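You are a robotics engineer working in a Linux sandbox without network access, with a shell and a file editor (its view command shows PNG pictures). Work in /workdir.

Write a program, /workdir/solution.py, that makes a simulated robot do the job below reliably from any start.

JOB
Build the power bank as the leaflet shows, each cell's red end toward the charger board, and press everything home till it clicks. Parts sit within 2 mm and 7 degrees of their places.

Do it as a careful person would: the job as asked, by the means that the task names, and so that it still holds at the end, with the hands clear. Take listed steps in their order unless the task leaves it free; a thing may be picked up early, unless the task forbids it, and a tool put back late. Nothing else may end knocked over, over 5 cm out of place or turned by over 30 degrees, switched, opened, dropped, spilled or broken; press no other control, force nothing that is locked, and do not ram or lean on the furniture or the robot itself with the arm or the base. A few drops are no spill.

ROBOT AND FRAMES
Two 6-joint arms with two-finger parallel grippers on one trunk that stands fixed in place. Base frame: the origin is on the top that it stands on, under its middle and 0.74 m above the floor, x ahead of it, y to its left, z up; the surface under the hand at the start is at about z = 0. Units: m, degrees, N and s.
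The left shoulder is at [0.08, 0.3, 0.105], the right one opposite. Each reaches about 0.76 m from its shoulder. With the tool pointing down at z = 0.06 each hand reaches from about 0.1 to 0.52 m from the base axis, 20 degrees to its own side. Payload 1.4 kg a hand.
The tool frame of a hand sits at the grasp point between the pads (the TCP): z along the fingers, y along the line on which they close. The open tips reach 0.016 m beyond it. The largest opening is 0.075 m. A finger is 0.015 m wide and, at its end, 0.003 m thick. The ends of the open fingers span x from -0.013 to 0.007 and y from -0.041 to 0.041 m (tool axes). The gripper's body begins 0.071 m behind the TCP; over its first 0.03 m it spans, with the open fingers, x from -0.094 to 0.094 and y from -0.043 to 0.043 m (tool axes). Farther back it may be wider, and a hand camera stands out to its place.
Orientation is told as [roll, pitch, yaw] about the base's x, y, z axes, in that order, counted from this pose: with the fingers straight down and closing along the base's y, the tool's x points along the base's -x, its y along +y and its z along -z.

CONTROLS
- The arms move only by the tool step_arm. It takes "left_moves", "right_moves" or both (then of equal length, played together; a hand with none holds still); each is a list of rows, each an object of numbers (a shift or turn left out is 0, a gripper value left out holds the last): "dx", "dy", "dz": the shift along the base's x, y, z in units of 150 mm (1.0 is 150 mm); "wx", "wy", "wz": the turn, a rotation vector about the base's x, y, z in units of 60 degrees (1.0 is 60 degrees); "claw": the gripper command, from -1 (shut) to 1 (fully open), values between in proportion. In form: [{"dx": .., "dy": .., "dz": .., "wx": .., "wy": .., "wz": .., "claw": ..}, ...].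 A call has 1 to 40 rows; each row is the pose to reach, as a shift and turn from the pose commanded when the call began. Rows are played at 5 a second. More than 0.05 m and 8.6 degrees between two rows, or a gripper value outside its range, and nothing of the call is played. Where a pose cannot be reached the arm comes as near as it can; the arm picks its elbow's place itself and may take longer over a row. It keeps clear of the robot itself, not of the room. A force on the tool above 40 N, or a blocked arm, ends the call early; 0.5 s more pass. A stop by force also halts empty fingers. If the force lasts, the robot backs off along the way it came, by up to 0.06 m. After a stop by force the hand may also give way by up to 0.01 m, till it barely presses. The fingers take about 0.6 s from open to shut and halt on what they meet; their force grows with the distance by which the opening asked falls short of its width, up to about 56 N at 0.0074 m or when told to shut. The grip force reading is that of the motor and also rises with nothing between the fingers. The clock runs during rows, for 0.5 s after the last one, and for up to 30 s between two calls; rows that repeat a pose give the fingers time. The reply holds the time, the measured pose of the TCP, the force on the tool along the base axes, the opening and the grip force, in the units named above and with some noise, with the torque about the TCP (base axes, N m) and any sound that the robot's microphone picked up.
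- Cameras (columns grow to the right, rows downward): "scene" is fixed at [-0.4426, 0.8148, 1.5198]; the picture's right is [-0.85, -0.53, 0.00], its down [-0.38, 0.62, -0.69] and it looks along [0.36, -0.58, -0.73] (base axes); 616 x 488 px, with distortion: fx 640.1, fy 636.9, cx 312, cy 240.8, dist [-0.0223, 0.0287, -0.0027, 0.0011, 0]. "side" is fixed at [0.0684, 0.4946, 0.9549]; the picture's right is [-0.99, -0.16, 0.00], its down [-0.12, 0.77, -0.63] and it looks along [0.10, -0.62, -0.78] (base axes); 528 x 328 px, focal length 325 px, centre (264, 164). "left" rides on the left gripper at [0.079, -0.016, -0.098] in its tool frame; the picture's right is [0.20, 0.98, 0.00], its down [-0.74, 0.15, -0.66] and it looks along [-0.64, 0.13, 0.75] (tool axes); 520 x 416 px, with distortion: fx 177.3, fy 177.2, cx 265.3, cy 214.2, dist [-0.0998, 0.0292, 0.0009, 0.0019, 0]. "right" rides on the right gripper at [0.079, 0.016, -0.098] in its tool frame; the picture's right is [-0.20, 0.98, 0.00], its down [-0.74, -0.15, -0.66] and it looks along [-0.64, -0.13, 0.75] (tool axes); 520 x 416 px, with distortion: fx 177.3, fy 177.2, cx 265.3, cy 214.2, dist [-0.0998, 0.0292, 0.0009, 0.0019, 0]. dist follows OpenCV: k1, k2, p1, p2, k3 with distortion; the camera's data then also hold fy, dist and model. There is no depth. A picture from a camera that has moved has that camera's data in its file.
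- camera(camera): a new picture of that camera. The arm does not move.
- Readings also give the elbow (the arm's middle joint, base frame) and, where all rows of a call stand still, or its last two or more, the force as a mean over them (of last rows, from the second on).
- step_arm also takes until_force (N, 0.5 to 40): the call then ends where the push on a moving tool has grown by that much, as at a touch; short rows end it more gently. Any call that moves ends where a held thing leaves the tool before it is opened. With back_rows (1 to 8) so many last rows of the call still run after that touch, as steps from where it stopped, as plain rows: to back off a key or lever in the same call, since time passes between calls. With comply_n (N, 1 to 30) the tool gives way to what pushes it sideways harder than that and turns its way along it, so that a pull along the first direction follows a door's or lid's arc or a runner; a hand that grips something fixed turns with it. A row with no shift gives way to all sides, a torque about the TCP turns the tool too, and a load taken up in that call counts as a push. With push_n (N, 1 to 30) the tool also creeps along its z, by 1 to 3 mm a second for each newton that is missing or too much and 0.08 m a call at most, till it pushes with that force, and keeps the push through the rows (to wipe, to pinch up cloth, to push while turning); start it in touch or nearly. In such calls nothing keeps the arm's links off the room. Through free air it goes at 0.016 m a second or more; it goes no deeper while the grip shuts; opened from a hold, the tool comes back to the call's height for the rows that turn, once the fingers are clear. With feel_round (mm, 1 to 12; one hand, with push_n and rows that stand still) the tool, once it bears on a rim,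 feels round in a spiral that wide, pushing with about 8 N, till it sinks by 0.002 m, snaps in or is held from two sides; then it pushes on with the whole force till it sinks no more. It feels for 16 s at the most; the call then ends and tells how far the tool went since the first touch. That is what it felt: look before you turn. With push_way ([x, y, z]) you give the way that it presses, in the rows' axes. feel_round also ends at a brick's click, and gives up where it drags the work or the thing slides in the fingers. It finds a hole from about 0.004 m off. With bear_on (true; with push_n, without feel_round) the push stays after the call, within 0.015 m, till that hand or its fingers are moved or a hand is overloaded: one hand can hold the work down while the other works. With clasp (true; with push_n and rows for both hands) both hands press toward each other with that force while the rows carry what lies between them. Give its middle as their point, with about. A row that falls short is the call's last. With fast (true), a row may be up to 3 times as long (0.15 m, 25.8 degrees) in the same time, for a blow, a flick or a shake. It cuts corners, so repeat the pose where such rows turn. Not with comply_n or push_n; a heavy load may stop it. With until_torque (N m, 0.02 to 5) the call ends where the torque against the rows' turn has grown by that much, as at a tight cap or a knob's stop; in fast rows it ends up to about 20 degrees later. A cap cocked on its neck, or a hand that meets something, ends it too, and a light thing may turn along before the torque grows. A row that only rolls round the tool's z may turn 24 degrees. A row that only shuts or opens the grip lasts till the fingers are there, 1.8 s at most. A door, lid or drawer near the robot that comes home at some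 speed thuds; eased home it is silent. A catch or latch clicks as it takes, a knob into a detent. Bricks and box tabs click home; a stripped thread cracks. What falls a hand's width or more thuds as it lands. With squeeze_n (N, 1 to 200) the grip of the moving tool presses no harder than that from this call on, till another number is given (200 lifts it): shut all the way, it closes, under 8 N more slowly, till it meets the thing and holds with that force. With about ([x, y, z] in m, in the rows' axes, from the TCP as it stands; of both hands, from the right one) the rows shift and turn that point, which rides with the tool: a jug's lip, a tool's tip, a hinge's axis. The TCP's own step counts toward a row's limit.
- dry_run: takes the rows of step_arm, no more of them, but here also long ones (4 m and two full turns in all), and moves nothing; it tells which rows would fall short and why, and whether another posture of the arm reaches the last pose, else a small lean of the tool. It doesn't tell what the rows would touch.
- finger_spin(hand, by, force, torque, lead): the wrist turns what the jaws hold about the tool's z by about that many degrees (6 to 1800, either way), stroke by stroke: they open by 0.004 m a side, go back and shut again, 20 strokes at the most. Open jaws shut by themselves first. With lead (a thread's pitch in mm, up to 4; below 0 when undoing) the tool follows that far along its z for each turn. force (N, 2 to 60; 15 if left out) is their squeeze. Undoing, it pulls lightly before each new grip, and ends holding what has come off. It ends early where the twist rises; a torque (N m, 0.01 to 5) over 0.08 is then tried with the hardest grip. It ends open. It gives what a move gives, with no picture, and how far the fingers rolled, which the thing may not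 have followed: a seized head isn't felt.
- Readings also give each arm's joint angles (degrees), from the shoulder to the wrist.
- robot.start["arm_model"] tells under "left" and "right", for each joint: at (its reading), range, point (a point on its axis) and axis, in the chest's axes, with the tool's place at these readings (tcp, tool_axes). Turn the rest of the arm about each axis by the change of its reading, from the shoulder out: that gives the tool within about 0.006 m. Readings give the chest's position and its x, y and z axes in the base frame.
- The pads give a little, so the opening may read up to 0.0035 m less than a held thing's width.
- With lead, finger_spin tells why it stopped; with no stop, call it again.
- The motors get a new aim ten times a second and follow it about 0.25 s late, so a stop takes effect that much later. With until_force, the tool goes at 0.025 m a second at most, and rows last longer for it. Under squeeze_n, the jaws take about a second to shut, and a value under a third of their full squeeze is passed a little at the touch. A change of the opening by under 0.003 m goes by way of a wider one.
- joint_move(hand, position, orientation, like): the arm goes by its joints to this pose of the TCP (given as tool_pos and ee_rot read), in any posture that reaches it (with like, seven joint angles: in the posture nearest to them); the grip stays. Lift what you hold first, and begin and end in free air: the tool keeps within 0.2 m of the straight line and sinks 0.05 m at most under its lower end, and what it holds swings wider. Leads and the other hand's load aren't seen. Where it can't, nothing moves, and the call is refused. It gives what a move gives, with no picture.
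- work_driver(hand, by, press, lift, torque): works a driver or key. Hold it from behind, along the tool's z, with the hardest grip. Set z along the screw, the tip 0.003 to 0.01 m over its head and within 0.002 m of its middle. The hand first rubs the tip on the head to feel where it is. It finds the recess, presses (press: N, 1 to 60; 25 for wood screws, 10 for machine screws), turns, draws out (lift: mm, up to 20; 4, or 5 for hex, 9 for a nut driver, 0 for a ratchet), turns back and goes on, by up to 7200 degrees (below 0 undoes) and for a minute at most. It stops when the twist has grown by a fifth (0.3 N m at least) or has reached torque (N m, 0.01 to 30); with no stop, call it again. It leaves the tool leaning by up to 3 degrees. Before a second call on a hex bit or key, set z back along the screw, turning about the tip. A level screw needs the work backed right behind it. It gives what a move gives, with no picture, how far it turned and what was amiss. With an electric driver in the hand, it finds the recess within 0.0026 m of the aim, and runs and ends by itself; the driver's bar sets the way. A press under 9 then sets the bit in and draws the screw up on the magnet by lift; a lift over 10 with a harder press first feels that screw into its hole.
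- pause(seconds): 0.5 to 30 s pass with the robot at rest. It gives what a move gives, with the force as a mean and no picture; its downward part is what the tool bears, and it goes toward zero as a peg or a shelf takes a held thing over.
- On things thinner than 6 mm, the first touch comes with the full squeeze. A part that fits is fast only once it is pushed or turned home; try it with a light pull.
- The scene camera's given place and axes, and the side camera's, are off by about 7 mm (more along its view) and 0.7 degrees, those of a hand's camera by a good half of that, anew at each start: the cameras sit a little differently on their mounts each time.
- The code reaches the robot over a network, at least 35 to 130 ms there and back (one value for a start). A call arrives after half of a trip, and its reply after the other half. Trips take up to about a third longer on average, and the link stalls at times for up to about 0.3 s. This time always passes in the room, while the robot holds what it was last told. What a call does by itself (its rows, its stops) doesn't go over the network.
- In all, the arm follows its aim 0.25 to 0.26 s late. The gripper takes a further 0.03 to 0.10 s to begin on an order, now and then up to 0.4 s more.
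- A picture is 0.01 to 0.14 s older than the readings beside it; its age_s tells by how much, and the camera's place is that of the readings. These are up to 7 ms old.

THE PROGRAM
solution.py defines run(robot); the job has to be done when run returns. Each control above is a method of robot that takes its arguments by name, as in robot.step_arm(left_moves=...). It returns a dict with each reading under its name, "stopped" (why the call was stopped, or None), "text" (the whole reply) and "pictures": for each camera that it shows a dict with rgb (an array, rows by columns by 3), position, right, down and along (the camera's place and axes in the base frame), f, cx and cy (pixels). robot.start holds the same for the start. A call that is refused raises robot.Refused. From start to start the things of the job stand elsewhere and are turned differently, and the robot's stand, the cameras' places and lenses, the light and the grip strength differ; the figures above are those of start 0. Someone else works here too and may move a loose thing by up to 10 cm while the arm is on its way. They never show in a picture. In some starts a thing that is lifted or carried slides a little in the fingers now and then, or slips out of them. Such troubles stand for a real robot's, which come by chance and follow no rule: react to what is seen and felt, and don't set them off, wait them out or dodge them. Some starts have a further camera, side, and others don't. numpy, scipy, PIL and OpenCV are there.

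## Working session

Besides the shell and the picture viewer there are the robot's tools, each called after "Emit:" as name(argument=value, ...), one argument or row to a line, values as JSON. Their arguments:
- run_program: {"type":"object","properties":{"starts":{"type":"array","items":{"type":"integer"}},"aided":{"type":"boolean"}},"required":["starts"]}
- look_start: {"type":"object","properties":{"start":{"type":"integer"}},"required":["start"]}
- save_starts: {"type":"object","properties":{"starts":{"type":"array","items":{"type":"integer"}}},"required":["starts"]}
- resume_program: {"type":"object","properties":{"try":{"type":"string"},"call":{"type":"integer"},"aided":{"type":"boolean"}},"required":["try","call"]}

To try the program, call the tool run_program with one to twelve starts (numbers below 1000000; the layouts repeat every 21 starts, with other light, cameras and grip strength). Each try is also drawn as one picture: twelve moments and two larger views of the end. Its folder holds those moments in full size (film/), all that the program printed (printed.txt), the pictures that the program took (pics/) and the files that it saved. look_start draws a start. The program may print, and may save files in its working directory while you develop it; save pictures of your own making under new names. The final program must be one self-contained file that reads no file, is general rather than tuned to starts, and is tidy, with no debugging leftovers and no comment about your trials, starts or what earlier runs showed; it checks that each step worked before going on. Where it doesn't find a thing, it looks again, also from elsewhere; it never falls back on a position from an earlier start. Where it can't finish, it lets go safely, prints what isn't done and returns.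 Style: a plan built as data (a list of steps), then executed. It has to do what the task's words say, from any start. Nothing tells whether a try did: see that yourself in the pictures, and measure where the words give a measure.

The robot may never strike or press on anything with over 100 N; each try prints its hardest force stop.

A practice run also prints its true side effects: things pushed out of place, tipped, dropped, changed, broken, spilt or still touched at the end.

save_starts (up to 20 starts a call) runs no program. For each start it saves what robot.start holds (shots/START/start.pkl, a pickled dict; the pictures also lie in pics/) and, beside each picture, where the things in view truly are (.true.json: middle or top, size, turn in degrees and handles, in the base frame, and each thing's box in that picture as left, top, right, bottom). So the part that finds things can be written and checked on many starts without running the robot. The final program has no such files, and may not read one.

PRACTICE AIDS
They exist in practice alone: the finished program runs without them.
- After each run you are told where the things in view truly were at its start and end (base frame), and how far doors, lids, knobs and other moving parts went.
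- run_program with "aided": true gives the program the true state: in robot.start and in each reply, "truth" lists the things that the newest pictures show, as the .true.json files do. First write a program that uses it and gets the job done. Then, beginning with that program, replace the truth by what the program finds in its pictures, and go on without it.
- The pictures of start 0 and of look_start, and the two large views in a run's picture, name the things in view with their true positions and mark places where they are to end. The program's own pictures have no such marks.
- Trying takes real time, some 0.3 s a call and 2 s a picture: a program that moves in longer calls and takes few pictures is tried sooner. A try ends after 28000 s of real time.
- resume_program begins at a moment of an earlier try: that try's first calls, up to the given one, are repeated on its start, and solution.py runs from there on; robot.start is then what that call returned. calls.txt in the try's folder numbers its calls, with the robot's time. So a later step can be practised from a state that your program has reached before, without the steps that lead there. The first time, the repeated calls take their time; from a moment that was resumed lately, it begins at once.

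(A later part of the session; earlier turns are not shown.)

```bash
cd /workdir; cat src/h_bench.py
```

```text
# ---------------------------------------------------------------- the bench

# Places to look from: bearing and distance from the arm's foot, the hand's yaw and its pitch.
FIRST_LOOKS = [(45, 200, 0, 0), (20, 200, 0, 0), (-5, 200, 0, 0), (-30, 200, 0, 0)]
FURTHER_LOOKS = [(-55, 200, 0, 0), (-80, 190, 20, 0), (-55, 350, 0, -12), (-35, 400, 0, -15), (-5, 370, 0, -12),
                 (25, 390, 0, -15), (50, 330, 0, -10), (65, 200, 0, 0), (45, 150, -60, 0), (-45, 150, 60, 0)]

# The hand's yaw, pitch and roll, and its distance, for the looks at the shell that calibrate the arm.
TOUR = [(0, 0, 0, 60), (45, -20, 0, 70), (95, 0, 0, 60), (55, 15, 0, 80), (10, 0, 20, 70), (0, 22, 0, 70),
        (-10, 0, -20, 70), (-55, 15, 0, 80), (-95, 0, 0, 60), (-45, -20, 0, 70), (0, -25, 0, 80)]

ROUGH = spread(20, 20, 10, 4, 4, 8)
ARM_SLACK = spread(0.6, 0.6, 0.6, 0.3, 0.3, 0.3)
RESTING = spread(4, 4, 1, 0.6, 0.6, 4)
SEATED = spread(1, 1, 1.5, 2, 2, 2)
GRIPPED = spread(0.7, 0.6, 0.8, 0.7, 0.7, 0.9)
STEADY = spread(0.2, 0.6, 0.25, 0.7, 0.4, 0.9)
SLID = spread(0.8, 0.6, 4, 0.7, 1, 0.9)
SWUNG = spread(0, 0, 0, 0, 8, 0)
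TABLE = np.stack(np.meshgrid(np.arange(-60, 540, 5.0), np.arange(-740, 100, 5.0), [0], indexing='ij'), -1)[:, :, 0]


def camera_pose(picture):
    return from_axes(1000 * np.array(picture['position']), picture['right'], picture['down'], picture['along'])


@dataclass(eq=False)
class Part:
    kind: str
    pose: np.ndarray
    worth: float = 0.0
    strayed: bool = False
    spurned: bool = False
    tried: list = field(default_factory=list)

    @property
    def body(self):
        return SHAPES[self.kind], self.pose

    @property
    def middle(self):
        return carry(self.pose, SHAPES[self.kind].middle)

    def overlaps(self, other):
        if other.kind == self.kind and length((other.middle - self.middle)[:2]) < 16:
            return True
        return any(SHAPES[a.kind].distance(carry(inverse(a.pose), b.middle)) < 3 for a, b in ((self, other), (other, self)))


@dataclass
class Posture:
    """A way in which a part may lie, flat or askew, with the sights that have borne it out."""
    kind: str
    pose: np.ndarray
    askew: bool
    sights: list = field(default_factory=list)

    @property
    def weight(self):
        return (1 - 0.1 * self.askew) * sum(merit(fit) for _, fit in self.sights)

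    @property
    def fit(self):
        return functools.reduce(blended, [view.loosened(fit, ARM_SLACK) for view, fit in self.sights])

    def follow(self, views, others):
        leans = [(8, 0, 0), (-8, 0, 0), (0, 8, 0), (0, -8, 0)] * self.askew
        for view in views:
            poses = [turned(self.pose, turn) for turn in [(0, 0, yaw) for yaw in (-6, -3, 0, 3, 6)] + leans]
            span = 8 if self.sights and not self.askew else 12
            if fit := best_fit(view, self.kind, poses, span, ASKEW if self.askew else None, others):
                self.sights.append((view, fit))
                self.pose = self.fit.pose
        return self


def postures(kind, pose, strayed):
    """The ways in which a part that is roughly known may lie."""
    ways = [Posture(kind, pose, True)] * strayed
    return ways + [Posture(kind, laid_flat(pose), False)] * int(not strayed or length(offset(laid_flat(pose), pose)) < 15)


class Bench:
    """Moves the hand about, and keeps what its camera has shown of the things on the table."""

    def __init__(self, robot, todo):
        self.robot, self.arm, self.todo = robot, Arm(robot), todo
        self.room = Room(self.arm)
        picture = robot.start['pictures']['right']
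        self.lens, self.gains = Lens(picture), np.ones(3, np.float32)
        self.mount = self.given = inverse(self.arm.reading @ TIP) @ camera_pose(picture)
        self.shell = None
        self.loose = []
        self.done = []
        self.held = self.grip = None
        self.votes = np.zeros((2, *TABLE.shape[:2]))

    @property
    def bare(self):
        """Which spots of the table are bare, by the views' votes against and for."""
        return self.votes[1] > 0.5 * self.votes[0]

    def assembly(self):
        """The shell and what is seated in it."""
        return [(SHAPES['shell'], self.shell)] + [(SHAPES[step.kind], self.seat(step)) for step in self.done]

    def seat(self, step):
        return self.shell @ frame(step.place)

    def others(self, but=None):
        bodies = [part.body for part in self.loose if part is not but and part.worth > 0.2]
        return bodies if but and but.kind == 'shell' else bodies + self.assembly()

    def load(self, opening=None):
        """The corners of the fingers and of the held part, whose pose is kept in the hand's frame."""
        opening = max(self.arm.opening, opening or 0)
        return load_of(opening, self.held.kind, inverse(self.held.pose)) if self.held else load_of(opening)

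    def in_hand(self, view):
        return [(SHAPES[self.held.kind], view.hand @ self.held.pose)] if self.held else []

    def way(self, pose, opening=None):
        """Joint angles that lead to the pose over the top of everything on the table."""
        chain, start, load = self.arm.chain, self.arm.goal, self.load(opening)
        up = chain.solve(drawn_back(chain.pose(start), load, CRUISE), start)
        over, goal = chain.solve(drawn_back(pose, load, CRUISE)), chain.solve(pose)
        if over is None or goal is None:
            raise Unreachable('a pose is out of reach')
        up = start if up is None else up
        rise, sink = (self.room.leg(a, b) if np.abs(a - b).max() > 0.3 else [] for a, b in ((start, up), (over, goal)))
        for route in self.room.routes(up, over, load):
            if self.arm.allows(rise + route + sink, opening):
                return rise + route + sink
        raise Unreachable('there is no clear way')

    def can_reach(self, *poses, opening=None):
        try:
            return all(self.way(pose, opening) is not None for pose in poses)
        except Unreachable:
            return False

    def travel(self, pose, opening=None):
        self.arm.play(self.way(pose, opening), opening)

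    def look(self):
        reply = self.robot.camera(camera='right')
        self.arm.listen(reply)
        picture = reply['pictures']['right']
        joints = self.arm.told.solve(camera_pose(picture) @ inverse(self.given), self.arm.joints)
        return View(picture['rgb'] * self.gains, self.lens, joints, self.arm.chain.pose(joints), self.mount, self.arm.opening)

    def looks_from(self, poses, openings=(None,)):
        """The views from those of the poses that the arm can take."""
        for pose, opening in zip(poses, itertools.cycle(openings)):
            if self.room.strain(pose, self.load(opening)) < np.inf:
                with contextlib.suppress(Unreachable):
                    self.travel(pose, opening)
                    yield self.look()

    def outlooks(self, places):
        return [frame(self.arm.chain.foot + distance * direction(bearing) + (0, 0, 110), (0, 0, bearing + yaw)) @
                frame(turn=(0, pitch, 0)) @ DOWN for bearing, distance, yaw, pitch in places]

    def tour(self):
        bearing = heading(self.shell[:3, 3] - self.arm.chain.foot)
        poses = [frame(self.shell[:3, 3] + (0, 0, 24), (0, 0, bearing + yaw)) @ frame(turn=(roll, pitch, 0)) @ DOWN @
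                 frame((ahead, 0, -distance)) for ahead in (-30, -85, 25) for yaw, pitch, roll, distance in TOUR]
        return [drawn_back(pose, load_of(75), CRUISE + 25) for pose in poses]

    def get_bearings(self):
        """Finds the camera's true place on the hand, the arm's errors, the room and the parts."""
        views = list(self.looks_from(self.outlooks(FIRST_LOOKS), (75, 15)))
        grey = np.mean([view.rgb[375:410, 260:330].mean((0, 1)) for view in views], 0)
        self.gains = self.gains * (grey.mean() / grey)
        for view in views:
            view.rgb *= grey.mean() / grey
        self.fit_mount(views)
        further = self.looks_from(self.outlooks(FURTHER_LOOKS))
        while not self.calibrate(views):
            views.append(next(further, None))
            if views[-1] is None:
                raise Trouble('the shell is nowhere to be seen')
        for _ in range(4):
            tour = list(itertools.islice(self.looks_from(self.tour(), (75, 15)), len(TOUR)))
            self.fit_mount(views + tour)
            agreeing = self.calibrate(tour + views)
            views = tour + views[:12]
            self.room.measure(views)
            if agreeing >= 10:
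                break
            views = list(self.looks_from(self.outlooks(FIRST_LOOKS), (75, 15)))
            self.calibrate(views)
        else:
            raise Trouble('the views of the shell do not agree')
        further = list(self.looks_from(self.outlooks(FURTHER_LOOKS), (15,)))
        self.room.measure(views + further)
        for view in views + further:
            self.notice(view, 600 * (view in views[-4:] + further))

    def fit_mount(self, views):
        self.mount = find_mount(views, self.given)
        for view in views:
            view.mount = self.mount

    def calibrate(self, views):
        """Fits the arm's errors and the shell's pose to the views; tells how many of them agree."""
        sights = [(view, fit) for view in views
                  for fit in sightings(view, 'shell', lambda spot: spot[0] < 450 and spot[1] < 0, ROUGH, 6)
                  if fit.support > 0.75 and fit.seen > 0.5]
        if not sights:
            return 0
        self.shell, misfits = self.arm.chain.calibrate(sights)
        for view in views:
            view.hand = self.arm.chain.pose(view.joints)
        return (misfits < 4).sum() if np.mean(misfits < 4) > 0.7 else 1

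    def in_shell(self, spot):
        return (np.abs(carry(inverse(self.shell), spot)[:2]) < (89, 34)).all()

    def on_table(self, view, spot):
        """Whether a part of the kit can lie where the view shows this spot: not on a leaflet, nor among the other kit."""
        return (spot[0] > 0 and length(spot - self.arm.chain.foot) < 620 and carry(inverse(self.room.wall), spot)[0] > -750 and
                self.room.gaps(np.linspace(view.camera[:3, 3], spot, 40)).min() > 0)

    def notice(self, view, within=600, strayed=None):
        """Takes note of the bare table and the loose parts near the hand; the strayed kind may also be in the shell."""
        def wanted(spot):
            near = length((spot - view.hand[:3, 3])[:2]) < within
            return near and self.on_table(view, spot) and (kind == strayed or not self.in_shell(spot))

        shown = view.shows_table(TABLE.reshape(-1, 3)).reshape(TABLE.shape[:2])
        self.votes += np.array([shown == 0, shown == 1]) * length(TABLE - view.camera[:3, 3]) ** -4
        for kind in dict.fromkeys(step.kind for step in self.todo):
            for fit in sightings(view, kind, wanted, strayed=kind == strayed, others=self.others() * (kind == strayed)):
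                part = Part(kind, fit.pose, merit(fit) ** 4 * 200 / length(fit.pose[:3, 3] - view.camera[:3, 3]), kind == strayed)
                if not self.is_seated(part):
                    self.note(part)

    def is_seated(self, part):
        return any(length(Part(step.kind, self.seat(step)).middle - part.middle) < 12 for step in self.done if step.kind == part.kind)

    def note(self, part):
        """Adds the part to the loose ones, unless one that was seen better lies in its place, or it has been spurned."""
        rivals = [old for old in self.loose if old.overlaps(part)]
        if all(part.worth > 0.7 * old.worth and not old.spurned if old.kind == part.kind else part.worth > old.worth for old in rivals):
            self.loose = [old for old in self.loose if old not in rivals] + [part]

    def find(self, kind):
        """A loose part of that kind: one that has strayed, else the likeliest. Looks round if none is known."""
        views = self.looks_from(self.outlooks(FIRST_LOOKS + FURTHER_LOOKS), (15,))
        while not (known := [part for part in self.loose if part.kind == kind and not part.spurned]):
            view = next(views, None)
            if view is None:
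                self.loose = [part for part in self.loose if part.kind != kind]
                raise Missing(f'no {kind} is to be seen within reach')
            self.notice(view, strayed=kind)
        return max(known, key=lambda part: (part.strayed, part.worth))

    def vantages(self, part, eyes):
        """Poses of the hand from which the camera shows the part whole, and otherwise than from these eyes."""
        load, now, options = load_of(75), self.arm.pose, []
        bearing = heading(part.middle - self.arm.chain.foot)
        for yaw, pitch, x, y in itertools.product(range(-90, 91, 30), (0, -20, 20), (-30, 15, 55, 95), (-105, -50, 16, 80, 135)):
            pose = frame(part.middle, (0, 0, bearing + yaw)) @ frame(turn=(0, pitch, 0)) @ DOWN @ frame((-x, -y, -30))
            pose = drawn_back(pose, load, CRUISE + 8)
            ray = part.middle - carry(pose, self.mount[:3, 3])
            apart = min((angle_between(part.middle - eye, ray) for eye in eyes), default=90)
            edgewise = max(0, 0.57 - abs(unit(ray) @ part.pose[:3, 0])) * ('strip' in part.kind)
            options.append((max(0, 40 - apart) / 4 + length(ray) / 25 + 25 * edgewise + abs(pitch) / 20 +
                            abs(wrapped(heading(pose[:3, 0]) - heading(now[:3, 0]))) / 60, pose))

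        def rated(cost, pose):
            view, corners = View(None, self.lens, None, pose, self.mount, 75), carry(part.pose, SHAPES[part.kind].corners)
            if view.in_sight(corners).mean() < 0.6:
                return np.inf, pose
            return cost + 12 * (1 - view.in_sight(corners, self.assembly()).mean()) + self.room.strain(pose, load), pose

        options = itertools.starmap(rated, sorted(options, key=first))
        return [pose for _, pose in sorted(itertools.islice(filter(lambda o: o[0] < np.inf, options), 16), key=first)]

    def watch(self, part):
        """Looks at a loose part from two sides, or four if it has strayed; returns the views, and its likely postures."""
        def near(spot):
            return length((spot - part.middle)[:2]) < (50 if part.strayed else 15)

        views, ways, shown = [], postures(part.kind, part.pose, part.strayed), 0
        while shown < 2 + 2 * part.strayed and len(views) < (5 if shown else 3):
            eyes = [view.camera[:3, 3] for view in views]
            if not (view := next(self.looks_from(self.vantages(part, eyes), (75,)), None)):
                break
            views.append(view)
            if self.in_shell(part.middle):
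                self.sight_shell(view)
            for way in ways:
                way.follow([view], self.assembly())
            if len(lies(part.kind, part.strayed)) > 1:
                ways += [way.follow(views[::-1], self.assembly())
                         for fit in sightings(view, part.kind, near, strayed=part.strayed, others=self.others(part))
                         for way in postures(part.kind, fit.pose, part.strayed)]
            likeliest = max(ways, key=lambda way: way.weight)
            if shown := len(likeliest.sights):
                part.pose, part.worth = likeliest.pose, 9
        return views, sorted((way for way in ways if way.sights), key=lambda way: -way.weight)[:6]

    def locate(self, part):
        """Finds just how a loose part lies; returns its fit, or spurns the part if it is not there."""
        views, ways = self.watch(part)
        score, fit = max((self.fused(way, views) for way in ways), key=first, default=(0, None))
        if fit and not part.strayed and score < 0.3:
            part.strayed = True
            return self.locate(part)
        if score < (LEAST_SCORE.get(part.kind, 0.6) if part.strayed else 0.3) or self.is_seated(Part(part.kind, fit.pose)):
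            part.spurned, part.worth = True, 0
            for view in views:
                self.notice(view, strayed=part.kind if part.strayed else None)
            return None
        if part.strayed or abs(fit.pose[2, 2]) < 0.5:
            fit.pose = right_way_round(part.kind, fit.pose, views, self.assembly())
        part.pose = fit.pose
        self.notice(views[-1], 150)
        return fit

    def fused(self, way, views):
        """How well all the views bear a posture out, and the fit that its sights give together."""
        if way.askew and (again := Posture(way.kind, way.pose, True).follow(views, self.assembly())).sights:
            way = again
        fit = way.fit
        if not way.askew and not self.in_shell(fit.pose[:3, 3]):
            fit = on_its_level(way.kind, fit, np.mean([table_round(view, way.kind, seen.pose) for view, seen in way.sights]))
        checks = [view.fit(LOOKS[way.kind], fit.pose, ARM_SLACK, self.assembly(), reach=2) for view in views]
        return (1 - 0.15 * way.askew) * sum(check.support ** 3 * check.seen ** 0.3 for check in checks), fit

    def sight_shell(self, view):
        """Updates the shell's pose from the view; tells whether it shows the shell."""
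        others = self.assembly()[1:] + self.in_hand(view)
        level = levelled(self.shell, self.shell[2, 3])
        fit = view.fit(SHAPES['shell'], level, RESTING, others, self.shell)
        for turns, span in (((-3, 0, 3), 8), (range(-12, 13, 3), 25)):
            if fit.support < 0.88:
                found = best_fit(view, 'shell', [level @ frame(turn=(0, 0, turn)) for turn in turns], span, RESTING, others)
                fit = max(filter(None, (fit, found)), key=merit)
        shown = fit.seen > 0.17 and fit.support > (0.68 if length(offset(fit.pose, self.shell)) < 3 else 0.8)
        if shown:
            self.shell = fit.pose
        return shown

    def find_shell(self):
        """Looks for the shell round where it was, and then all over the table."""
        hint, = HINTS['shell']
        for view in self.looks_from(self.tour()[::5] + self.outlooks(FIRST_LOOKS + FURTHER_LOOKS)):
            old = self.shell
            guesses = [frame((*middle[:2], 0), (0, 0, angle + 180 * (abs(wrapped(angle - heading(old[:3, 0]))) > 90)))
                       for middle, long, short, angle in view.patches(hint.colour, hint.anchor[2])
                       if hint.long[0] < long < hint.long[1] and hint.short[0] < short < hint.short[1]]
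            for self.shell in [old] + guesses:
                if self.sight_shell(view):
                    return
            self.shell = old
        raise Missing('the shell is nowhere to be seen')

    def sight_held(self, view, doubt, others=()):
        """Updates the held part's pose in the hand from the view; tells whether it shows the part.

        The pads keep the part square between them: it can only have slid along them or, if it is long, swung.
        """
        held, shape = self.held, SHAPES[self.held.kind]
        pose = view.hand @ held.pose
        axes = np.kron(np.eye(2), view.hand[:3, :3])
        axes[:3, 3:] = np.radians(np.cross(axes[3:, 3:].T, pose[:3, 3] - view.hand[:3, 3])).T
        fit = view.fit(shape, pose, axes @ doubt @ axes.T, others)
        moved = abs(offset(inverse(view.hand) @ fit.pose, held.pose)[2]) > 1.3
        margin = 0.3 if 'strip' in held.kind else -0.01 if moved else 0.12
        if fit.support + margin < 0.97 or margin < 0:
            long = np.ptp(carry(held.pose, shape.corners)[:, 0]) > 40
            starts = [raised(view.hand @ frame(turn=(0, swing, 0)) @ held.pose, -drop)
                      for swing in (range(-24, 25, 6) if long else (0,)) for drop in range(-4, 11, 2)]
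            wide = axes @ (SLID + long * SWUNG) @ axes.T
            slipped = max((view.fit(shape, pose, wide, others, start, 3)
                           for start in view.search(shape, starts, 0.5, others)), key=merit, default=fit)
            if slipped.support > fit.support + margin and slipped.seen > 0.24:
                fit = slipped
        if fit.support > 0.45:
            held.pose = nudged(held.pose, offset(inverse(view.hand) @ fit.pose, held.pose) * (1, 0, 1, 0, 1, 0))
        return fit.support > 0.45
```

```bash
cd /workdir; cat src/i_work.py src/j_plan.py
```

```text
# ---------------------------------------------------------------- the work

SQUEEZE = 15
SHELL_SIDES = Edges.joined(rectangle((-89, 89), (-34, 34), 5, 'white', 5)).points


@dataclass
class Step:
    """A part to put in.

    place: its seat in the shell's frame.
    stages: the poses, counted from the seat, through which it goes in; the first is clear of everything.
    presses: the points of it to press on, each with these forces (N) in turn.
    clicks: whether it clicks when it is home.
    peeps: how far aside to hold it for a look at the shell.
    """
    name: str
    kind: str
    place: tuple
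    stages: list
    presses: list
    forces: tuple
    clicks: bool = True
    peeps: tuple = (0,)


class Builder(Bench):
    """Fetches the parts, puts them in and presses them home."""

    def __init__(self, robot, todo):
        super().__init__(robot, todo)
        self.placed, self.crowded, self.taken_from, self.fumbles = False, False, None, 0

    def landings(self, step, hold, grip):
        return landings(self.room, step.kind, hold, grip, [self.seat(step) @ stage for stage in step.stages], self.assembly())

    def turn_for(self, step, hold, grip):
        """The turn with which a part that is held so can go to its seat, or None."""
        for _, turn in self.landings(step, hold, grip)[:3]:
            if self.can_reach(*(self.seat(step) @ step.stages[k] @ turn @ hold for k in (0, -1))):
                return turn
        return None

    def has_headroom(self, hand):
        """Whether the hand's body is over bare table wherever it comes as low as the holders."""
        balls = carry(hand, HAND_BALLS[headroom(hand) < 18, :3])
        return all(self.bare[length((TABLE - ball)[..., :2]) < 22].all() for ball in balls)

    def options(self, part, step):
        """Picks of the part, the easiest first: the cost, the pick, and how often the part has to be laid down on its way."""
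        def rate(cost, pick):
            key = pick.hold.tobytes()
            if key not in costs:
                costs[key] = min((cost for cost, _ in self.landings(step, pick.hold, pick.grip)), default=np.inf)
            stops = 0 if costs[key] < np.inf else max(stops_for(part.kind, pick.hold), pick.stops)
            cost += RESTAGING * (stops - pick.stops) if stops else costs[key]
            cost += 3 * sum(np.allclose(pick.reach, reach) for reach in part.tried)
            return [(cost, pick, stops)] if stops < 4 and self.has_headroom(part.pose @ pick.reach) else []

        costs = {}
        return cheapest_first(picks(self.room, part.kind, part.pose, self.others(part)), rate)

    def lies_on_seat(self, part, step, height=3):
        error = min((offset(twin, self.seat(step)) for twin in twins(step.kind, part.pose)), key=length)
        return part.kind == step.kind and length(error[:2]) < 1.8 and error[2] < height and length(error[3:]) < 9

    def check_fallen_in(self, part):
        """A part that has fallen onto its own seat is left there, and so is one that has clicked into a later seat."""
        for step in self.todo if self.arm.clicked else self.todo[:1]:
            if part.strayed and self.fumbles < 3 and self.lies_on_seat(part, step):
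                self.todo.sort(key=lambda other: other is not step)
                self.loose.remove(part)
                self.placed = True
                raise Trouble(f'the {part.kind} has fallen onto a seat')

    def choose(self, step):
        """Finds a part for the step and looks at it closely; returns that part, its fit, and how to pick it."""
        for _ in range(8):
            part = self.find(step.kind)
            if fit := self.locate(part):
                self.check_fallen_in(part)
                for _, pick, stops in itertools.islice(self.options(part, step), 100):
                    if (self.can_reach(part.pose @ pick.reach, opening=pick.opening) and
                            (stops or self.turn_for(step, pick.hold, pick.grip) is not None)):
                        part.tried.append(pick.reach)
                        return part, fit, pick
                gap = SHAPES[part.kind].distance(carry(inverse(part.pose) @ self.shell, SHELL_SIDES)).min()
                if gap < 12 and not self.in_shell(part.middle):
                    self.crowded = True
                    raise Trouble(f'the {part.kind} lies too close to the shell')
                part.spurned = True
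        raise Missing(f'no {step.kind} was found that can be reached')

    def is_handy(self, shell, limit):
        """Whether the arm's strain stays under the limit at all the seats still to fill, with the shell lying so."""
        return all(any(self.room.strain(seat @ grip.hold(), load_of(grip.width, step.kind, grip.hold())) < limit
                       for seat in twins(step.kind, shell @ frame(step.place))
                       for grip in GRIPS[step.kind] if grip.fits and not grip.cost) for step in self.todo)

    def choose_shell(self, step):
        """If the shell lies awkwardly or in the way, and there is a better place: the shell, its fit, and how to pick it."""
        if self.crowded or not self.is_handy(self.shell, 2.6):
            self.crowded = False
            self.find_shell()
            shell = Part('shell', self.shell)
            for _, pick in itertools.islice(picks(self.room, 'shell', self.shell, self.others(shell)), 12):
                if (self.can_reach(self.shell @ pick.reach, opening=75) and
                        self.resting_place(step, shell, pick.hold, pick.grip) is not None):
                    return shell, Fit(self.shell, ARM_SLACK), pick
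        return None

    def close_in(self, part, far, pick):
        """Brings the open fingers to just over the part, and sights it from there."""
        def near():
            top = carry(part.pose, SHAPES[part.kind].corners)[:, 2].max()
            return drawn_back(part.pose @ pick.reach, load_of(pick.opening), top + 7)

        self.travel(near() @ frame((0, 0, -12)), pick.opening)
        for _ in range(3):
            self.arm.settle(near(), within=1.2)
            view = self.look()
            doubt = far.doubt + ARM_SLACK * (1, 1, 0.1, 0, 0, 1)
            close = view.fit(LOOKS[part.kind], far.pose, doubt, self.others(part), reach=3)
            if close.seen > 0.3 and close.support < 0.3:
                raise Trouble(f'the {part.kind} has moved')
            if close.support > 0.68:
                part.pose = close.pose
            if length((inverse(view.hand) @ near())[:2, 3]) < 1.8:
                break

    def gripping(self, grip):
        return max(1.5, grip.width - 4.5) < self.arm.opening

    def pick_up(self, part, pick):
        arm, hand, roomy = self.arm, part.pose @ pick.reach, pick.opening > pick.grip.width + 7
        arm.glide(hand, pace=6, shake=0.6 * roomy)
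        arm.make_up(hand, 1.6)
        if pick.grip.width < 6:
            arm.grip(pick.grip.width + 1.3, SQUEEZE)
        arm.grip(0, SQUEEZE)
        part.strayed, self.taken_from = True, hand
        if not self.gripping(pick.grip) or arm.opening > pick.widest:
            arm.grip(pick.opening)
            raise Trouble(f'the grip on the {part.kind} failed')
        slip = (inverse(hand) @ arm.pose)[:3, 3] * (1, 0, 1)
        self.loose = [other for other in self.loose if other is not part]
        self.held, self.grip, self.fumbles = Part(part.kind, inverse(pick.hold @ frame(slip))), pick.grip, 0
        arm.glide(raised(hand, 12))

    def bare_poses(self, kind, rest):
        """Poses in which a thing would lie on bare table with room all round, the handiest first."""
        spots = TABLE[::3, ::3]
        shell = SHAPES['shell'].distance(carry(inverse(self.shell), TABLE))
        free = self.bare | (shell < 8) if kind == 'shell' else self.bare & (shell > 0)
        for part in self.loose:
            if part.worth:
                free &= SHAPES[part.kind].distance(carry(inverse(part.pose), TABLE + (0, 0, part.middle[2]))) > 2
        room = 5 * cv2.distanceTransform(np.pad(free, 1).astype(np.uint8), cv2.DIST_L2, 5)[1:-1, 1:-1]
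        turns, costs = [frame(turn=(0, 0, yaw)) @ rest for yaw in range(0, 360, 15)], []
        for turn in turns:
            outline = cv2.convexHull(np.rint(carry(turn, SHAPES[kind].corners)[:, 1::-1] / 5).astype(np.int32) + 20)
            margin = cv2.erode(room, cv2.fillConvexPoly(np.zeros((41, 41), np.uint8), outline, 1))[::3, ::3]
            out = spots - self.arm.chain.foot
            cost = np.abs(length(out) - 250) / 60 + np.abs(unit(out) @ turn[:3, 0]) / 2
            if kind == 'shell':
                cost += length(spots - self.shell[:3, 3]) / 60 + angle_between(turn[:3, 0], self.shell[:3, 0]) / 90
            costs.append(np.where((margin > 12) & (spots[..., 0] > 10) & (spots[..., 1] < -20), cost + np.maximum(25 - margin, 0) / 5, np.inf))
        for index in np.argsort(costs, axis=None)[:np.isfinite(costs).sum()]:
            k, i, j = np.unravel_index(index, np.shape(costs))
            yield frame(spots[i, j]) @ turns[k]

    def resting_place(self, step, thing, hold, grip):
        """A pose on the bare table for a thing that is held so, if possible one that takes the work further; or None."""
        def within_reach(pose):
            hand = pose @ hold
            return (self.room.strain(hand, load) < limit and self.room.strain(drawn_back(hand, load, CRUISE), load) < limit and
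                    finger_room(hand, (opening,), self.others(thing)) > 2 and self.has_headroom(hand))

        def helps(pose):
            if thing.kind == 'shell':
                return self.is_handy(pose, 1.8)
            return next(self.options(Part(thing.kind, laid_flat(pose)), step), [np.inf])[-1] < stops

        load, opening = load_of(grip.width, thing.kind, hold), min(grip.width + 10, 75)
        for rest, stops in rests(thing.kind, hold):
            limit = 4 if tilt(rest @ hold) < 30 else 12
            poses, others = itertools.tee(filter(within_reach, itertools.islice(self.bare_poses(thing.kind, rest), 3000)))
            poses = itertools.chain(filter(helps, itertools.islice(poses, 1000 if thing.kind == 'shell' else 60)), others if self.held else ())
            for pose in itertools.islice(poses, 40):
                if self.can_reach(pose @ hold, opening=opening):
                    return pose
        return None

    def put_down(self, step):
        """Lays the held thing on the table."""
        kind = self.held.kind
        for _ in range(5):
            if (pose := self.resting_place(step, self.held, inverse(self.held.pose), self.grip)) is None:
                break
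            self.travel(raised(pose @ inverse(self.held.pose), CRUISE))
            view = self.look()
            self.sight_held(view, GRIPPED)
            under = carry(pose, SHAPES[kind].corners) * (1, 1, 0)
            shown = view.shows_table(under[view.in_sight(under, self.in_hand(view))])
            if not len(shown) or shown.mean() > 0.8:
                hand = pose @ inverse(self.held.pose)
                hand = raised(hand, max(0, 0.5 - finger_room(hand, (self.grip.width,), [], 0)))
                self.arm.settle(raised(hand, 6), within=1.5)
                self.arm.glide(hand, pace=4)
                self.arm.grip(self.grip.width + 10)
                self.leave(laid_flat(pose))
                return self.withdraw(hand)
            self.votes[0, length((TABLE - pose[:3, 3])[..., :2]) < 20] = 1
        raise Trouble(f'there is no room to lay the {kind} down')

    def leave(self, pose):
        """Takes note that the thing that was held now lies at about this pose."""
        if self.held.kind == 'shell':
            self.shell = levelled(pose)
        else:
            self.loose.append(Part(self.held.kind, pose, 20, strayed=True))
        self.held = None

    def withdraw(self, hand):
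        self.arm.glide(drawn_back(hand, self.load(), 36))

    def fetch(self, step):
        """Gets a part into the hand so that it can go to its seat; returns its turn there."""
        for _ in range(5):
            if not self.held:
                part, far, pick = self.choose_shell(step) or self.choose(step)
                self.close_in(part, far, pick)
                self.pick_up(part, pick)
            if self.held.kind == step.kind and (turn := self.turn_for(step, inverse(self.held.pose), self.grip)) is not None:
                return turn
            self.put_down(step)
        raise Trouble(f'the {step.kind} cannot be turned to suit its seat')

    def hand_at(self, step, stage, turn):
        """The hand's pose for a stage of the step, as low as the fingers have room to go."""
        hand = self.seat(step) @ stage @ turn @ inverse(self.held.pose)
        return raised(hand, min(22, drop_height(hand, self.grip, self.assembly())))

    def peep(self, step, turn, aside):
        """Carries the part over the shell, and sights both; returns the shell's pose."""
        for _ in range(3):
            hand = self.hand_at(step, frame((0, aside, 0)) @ step.stages[0], turn)
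            self.travel(raised(hand, max(0, CRUISE - 2 - carry(hand, self.load())[:, 2].min())))
            view = self.look()
            if not self.sight_held(view, GRIPPED):
                raise Trouble(f'the {step.kind} is not where it was gripped')
            if self.sight_shell(view):
                return self.shell
            self.find_shell()
        raise Trouble('the shell is not seen from over the seat')

    def align(self, step, turn):
        """Brings the held part to just over its seat."""
        poses = []
        for aside in step.peeps:
            with contextlib.suppress(Unreachable):
                poses.append(self.peep(step, turn, aside))
        if not poses or length(offset(poses[0], poses[-1])) > 5:
            raise Trouble('the shell has moved')
        self.shell = nudged(poses[0], offset(poses[-1], poses[0]) / 2)
        for _ in range(5):
            self.arm.settle(self.hand_at(step, step.stages[0], turn), within=0.5)
            view = self.look()
            if not self.sight_held(view, STEADY) or not (any(step.peeps) or self.sight_shell(view)):
                raise Trouble(f'the {step.kind} or the shell has moved')
            if length(offset(view.hand, self.hand_at(step, step.stages[0], turn))[:2]) < 0.6:
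                break

    def lower(self, hand):
        """Moves the held part on in short stretches, shaking it in; tells whether it got there."""
        start = self.arm.chain.pose(self.arm.goal)
        way = offset(hand, start)
        for share in np.linspace(0, 1, int(length(way[:3]) / 8) + 2)[1:]:
            pose = nudged(start, share * way)
            for shake in (0.6, 1):
                self.arm.glide(pose, pace=4, shake=shake)
                if self.arm.pose[2, 3] - pose[2, 3] < 3:
                    break
            else:
                return False
        return True

    def kept_in_grip(self):
        """Whether the held part has stayed put between the pads, as far as a picture tells."""
        before = self.held.pose
        self.sight_held(self.look(), STEADY, self.assembly())
        change = offset(self.held.pose, before)
        return length(change[:3]) < 2.5 and length(change[3:]) < 6

    def insert(self, step, turn):
        self.align(step, turn)
        hands = [self.hand_at(step, stage, turn) for stage in step.stages[1:]]
        lowered = all(map(self.lower, hands))
        if lowered and len(hands) == 1:
            self.arm.make_up(raised(hands[0], self.arm.pose[2, 3] - hands[0][2, 3]), 0.8)
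        if not (lowered and self.kept_in_grip() or self.arm.clicked):
            raise Trouble(f'the {step.kind} does not go in')
        self.held, self.placed = None, True
        self.arm.grip(self.grip.width + self.grip.slack)
        self.withdraw(hands[-1])

    def pressing_pose(self, step, point):
        """The shut hand on a point of the seated part; it keeps clear of the rest, and crosses a part that is thin."""
        def cost(hand):
            thin = np.ptp(carry(inverse(hand) @ self.seat(step), SHAPES[step.kind].corners)[:, 1]) < 6
            return (self.room.strain(hand, load_of(0)) + length(offset(hand, now)[3:]) / 60 + tilt(hand) / 6 +
                    9 * thin + 9 * (finger_room(hand, (0,), self.assembly()) < 0.3))

        now = self.arm.pose
        return min((self.seat(step) @ Grip(point, yaw, 0, -2).hold(pitch)
                    for yaw in range(0, 360, 90) for pitch in either_way((0, 12, 24))), key=cost)

    def press(self, step, point):
        """Presses on a point of the part with the shut fingertips, harder each time, until it clicks.

        Tells whether the fingertips met the part at the height that it has on its seat.
        """
        arm, hand, load = self.arm, self.pressing_pose(step, point), load_of(0)
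        near, heard = drawn_back(hand, load, max(hand[2, 3] + 8, 31)), len(arm.sounds)
        if length(offset(near, arm.pose)[3:]) > 30:
            self.travel(drawn_back(hand, load, CRUISE), 0)
        arm.settle(near, 0, within=1)
        arm.glide(hand, pace=4)
        level = True
        for force in step.forces:
            if len(arm.sounds) > heard or not level:
                break
            arm.push(hand, force)
            level = -4.5 < arm.pose[2, 3] - hand[2, 3] < 3.5
        arm.play([arm.solve(hand)])
        self.withdraw(hand)
        return level

    def seems_placed(self, step):
        """Whether a picture leaves it likely that the part lies on its seat."""
        view = self.look()
        self.sight_shell(view)
        fit = view.fit(LOOKS[step.kind], self.seat(step), SEATED, self.assembly())
        return fit.support > 0.3 or fit.seen < 0.3

    def fasten(self, step):
        """Presses the placed part home; tells whether it is there."""
        arm = self.arm
        level = all(arm.clicked or self.seems_placed(step) and self.press(step, point) for point in step.presses)
        if 'pop' in arm.sounds and arm.sounds.count('snap') < 2 and step.kind != 'lid':
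            self.mend()
        self.fumbles += arm.sounds.count('pop')
        return arm.clicked or level and not step.clicks

    def mend(self):
        """A pop may have come from a part that was seated earlier: presses on these, the latest first, until one clicks back."""
        arm, heard = self.arm, len(self.arm.sounds)
        for step in reversed(self.done):
            if step.clicks and arm.fastened(heard) < 1:
                self.press(step, step.presses[-1])
        mended = arm.fastened(heard) > 0
        del arm.sounds[heard:]
        if mended:
            arm.sounds.remove('pop')

    def examine(self, step):
        """Looks at a part that was not felt to go home; tells whether it is home all the same.

        Unless it lies well and is worth pressing again, it counts as loose.
        """
        if step.kind != 'lid':
            self.find_shell()
        part = Part(step.kind, self.seat(step), 20, strayed=True)
        self.loose.append(part)
        self.fumbles += 1
        self.placed = bool(self.locate(part)) and self.lies_on_seat(part, step) and (self.fumbles < 3 or not step.clicks)
        if self.placed:
            self.loose.remove(part)
        return self.placed and not step.clicks

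    def recover(self):
        """After a mishap: rises clear and finds the arm's aim again; notes a part that is lost, or needs a new grip."""
        arm, hand = self.arm, self.arm.pose
        with contextlib.suppress(Trouble):
            arm.grip(0 if self.held or arm.opening < 1.5 else arm.opening + 3)
        with contextlib.suppress(Trouble):
            arm.settle(drawn_back(hand, self.load(), CRUISE), within=1, tries=4)
        self.fumbles += 1
        if self.held and not self.gripping(self.grip):
            pose = laid_flat(hand @ self.held.pose)
            self.leave(raised(pose, 11 * self.in_shell(pose[:3, 3]) - underside(self.held.kind, pose)))
        elif self.held and self.fumbles > 2:
            self.grip = replace(self.grip, fits=False)

    def do_next(self):
        """Carries the next step out, trying again after each mishap; returns that step."""
        self.placed, self.arm.sounds, patience = False, [], 12
        while patience > 0:
            step, patience = self.todo[0], patience - 1
            try:
                if not self.placed:
                    turn = self.fetch(step)
                    self.arm.sounds = []
                    self.insert(step, turn)
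                if self.fasten(step) or self.examine(step):
                    if self.arm.fastened() < step.clicks:
                        print(f'{step.name}: a part has popped loose and has not clicked back')
                    self.done.append(self.todo.pop(0))
                    return step
            except Trouble as trouble:
                print(f'{step.name}: {trouble}')
                patience -= 3 * isinstance(trouble, Missing)
                self.recover()
        raise Trouble(f'the {step.name} could not be put in')

    def stand_clear(self):
        """Lays down what the hand still holds, if need be where it came from, and lifts the hand away."""
        if self.held:
            with contextlib.suppress(Trouble):
                self.put_down(self.todo[0])
        if self.held:
            with contextlib.suppress(Trouble):
                self.travel(raised(self.taken_from, 1))
                self.arm.grip(self.grip.width + 6)
                self.held = None
        with contextlib.suppress(Trouble):
            next(self.looks_from([raised(pose, 30) for pose in self.outlooks(FIRST_LOOKS)]), None)


# ---------------------------------------------------------------- the plan

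GENTLY = (3, 5, 6.5, 8, 9, 10, 11, 12, 13, 14.5, 16, 18)
FIRMLY = (4, 8, 12, 16, 20, 24)
HARD = (8, 14, 20, 24, 28)


def straight_down(height):
    return [frame((0, 0, height)), frame()]


def one_end_first(way):
    """A cell has little room between the strips: one end dips in and slides up to its strip, then the rest follows."""
    return [frame((way * x, 0, z), (0, way * 8, 0)) for x, z in ((-3, 24.5), (-3, 14.5), (2, 14.5), (2, 5))]


def turned_in(way, beyond):
    """A strip only just fits between the walls: it enters turned, is squared up, and slides that way to its backing."""
    start, end = -14 * way, beyond * way
    return [frame((x, 0, z), (0, 0, yaw)) for x, z, yaw in ((start, 24, 22), (start, 9.8, 22), (end, 9.8, 0), (end / 2, 0, 0))]


def make_plan():
    """The leaflet's steps, in its order."""
    plan = [Step('charger board', 'board', (-73.7, 0, 8.4), straight_down(20), [(0, 3, 1.6), (-4.5, 21, 7.3)], FIRMLY),
            Step('button cap', 'cap', (-68.3, -11.3, 12.7), [frame((0, 0, z)) for z in (9, 0.8, 2.4)], [(0, 0, 15)], GENTLY),
            Step('display', 'display', (-73.6, 3, 9.6), straight_down(19), [(0, 0, 15.2)], GENTLY)]
    plan += [Step(kind, kind, (x, 0, 3.9), turned_in(way, beyond), [(-5 * way, y, 17) for y in (20, -20)], (4, 7), clicks=False)
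             for kind, x, way, beyond in (('red strip', -56, -1, 1.2), ('yellow strip', 14, 0, 0), ('black strip', 84, 1, 1.7))]
    plan += [Step(f'{lane} cell of the {row} row', 'cell', (x, y, 12.9), one_end_first(way), [(0, 0, 9), (20, 0, 9)], FIRMLY)
             for row, x, way in (('first', -21, -1), ('second', 49, 1))
             for lane, y in (('middle', 0), ('right', -22.05), ('left', 22.05))]
    plan += [Step(f'{row} strap', 'strap', (x, 0, 17.7), straight_down(10), [(0, y, 6) for y in (0, 22, -22)], FIRMLY)
             for row, x in (('first', -21), ('second', 49))]
    return plan + [Step('lid', 'lid', (0, 0, 21), straight_down(9), [(45, 0, 5.4), (30, 20, 5.4), (30, -20, 5.4)], HARD,
                        peeps=(45, -45))]


def run(robot):
    plan = make_plan()
    builder = Builder(robot, plan)
    try:
        builder.get_bearings()
        while plan:
            print(f'{builder.do_next().name}: in place')
    except (Trouble, robot.Refused) as trouble:
        print(f'Stopped: {trouble}. Not done: {", ".join(step.name for step in plan)}.')
    builder.stand_clear()
```

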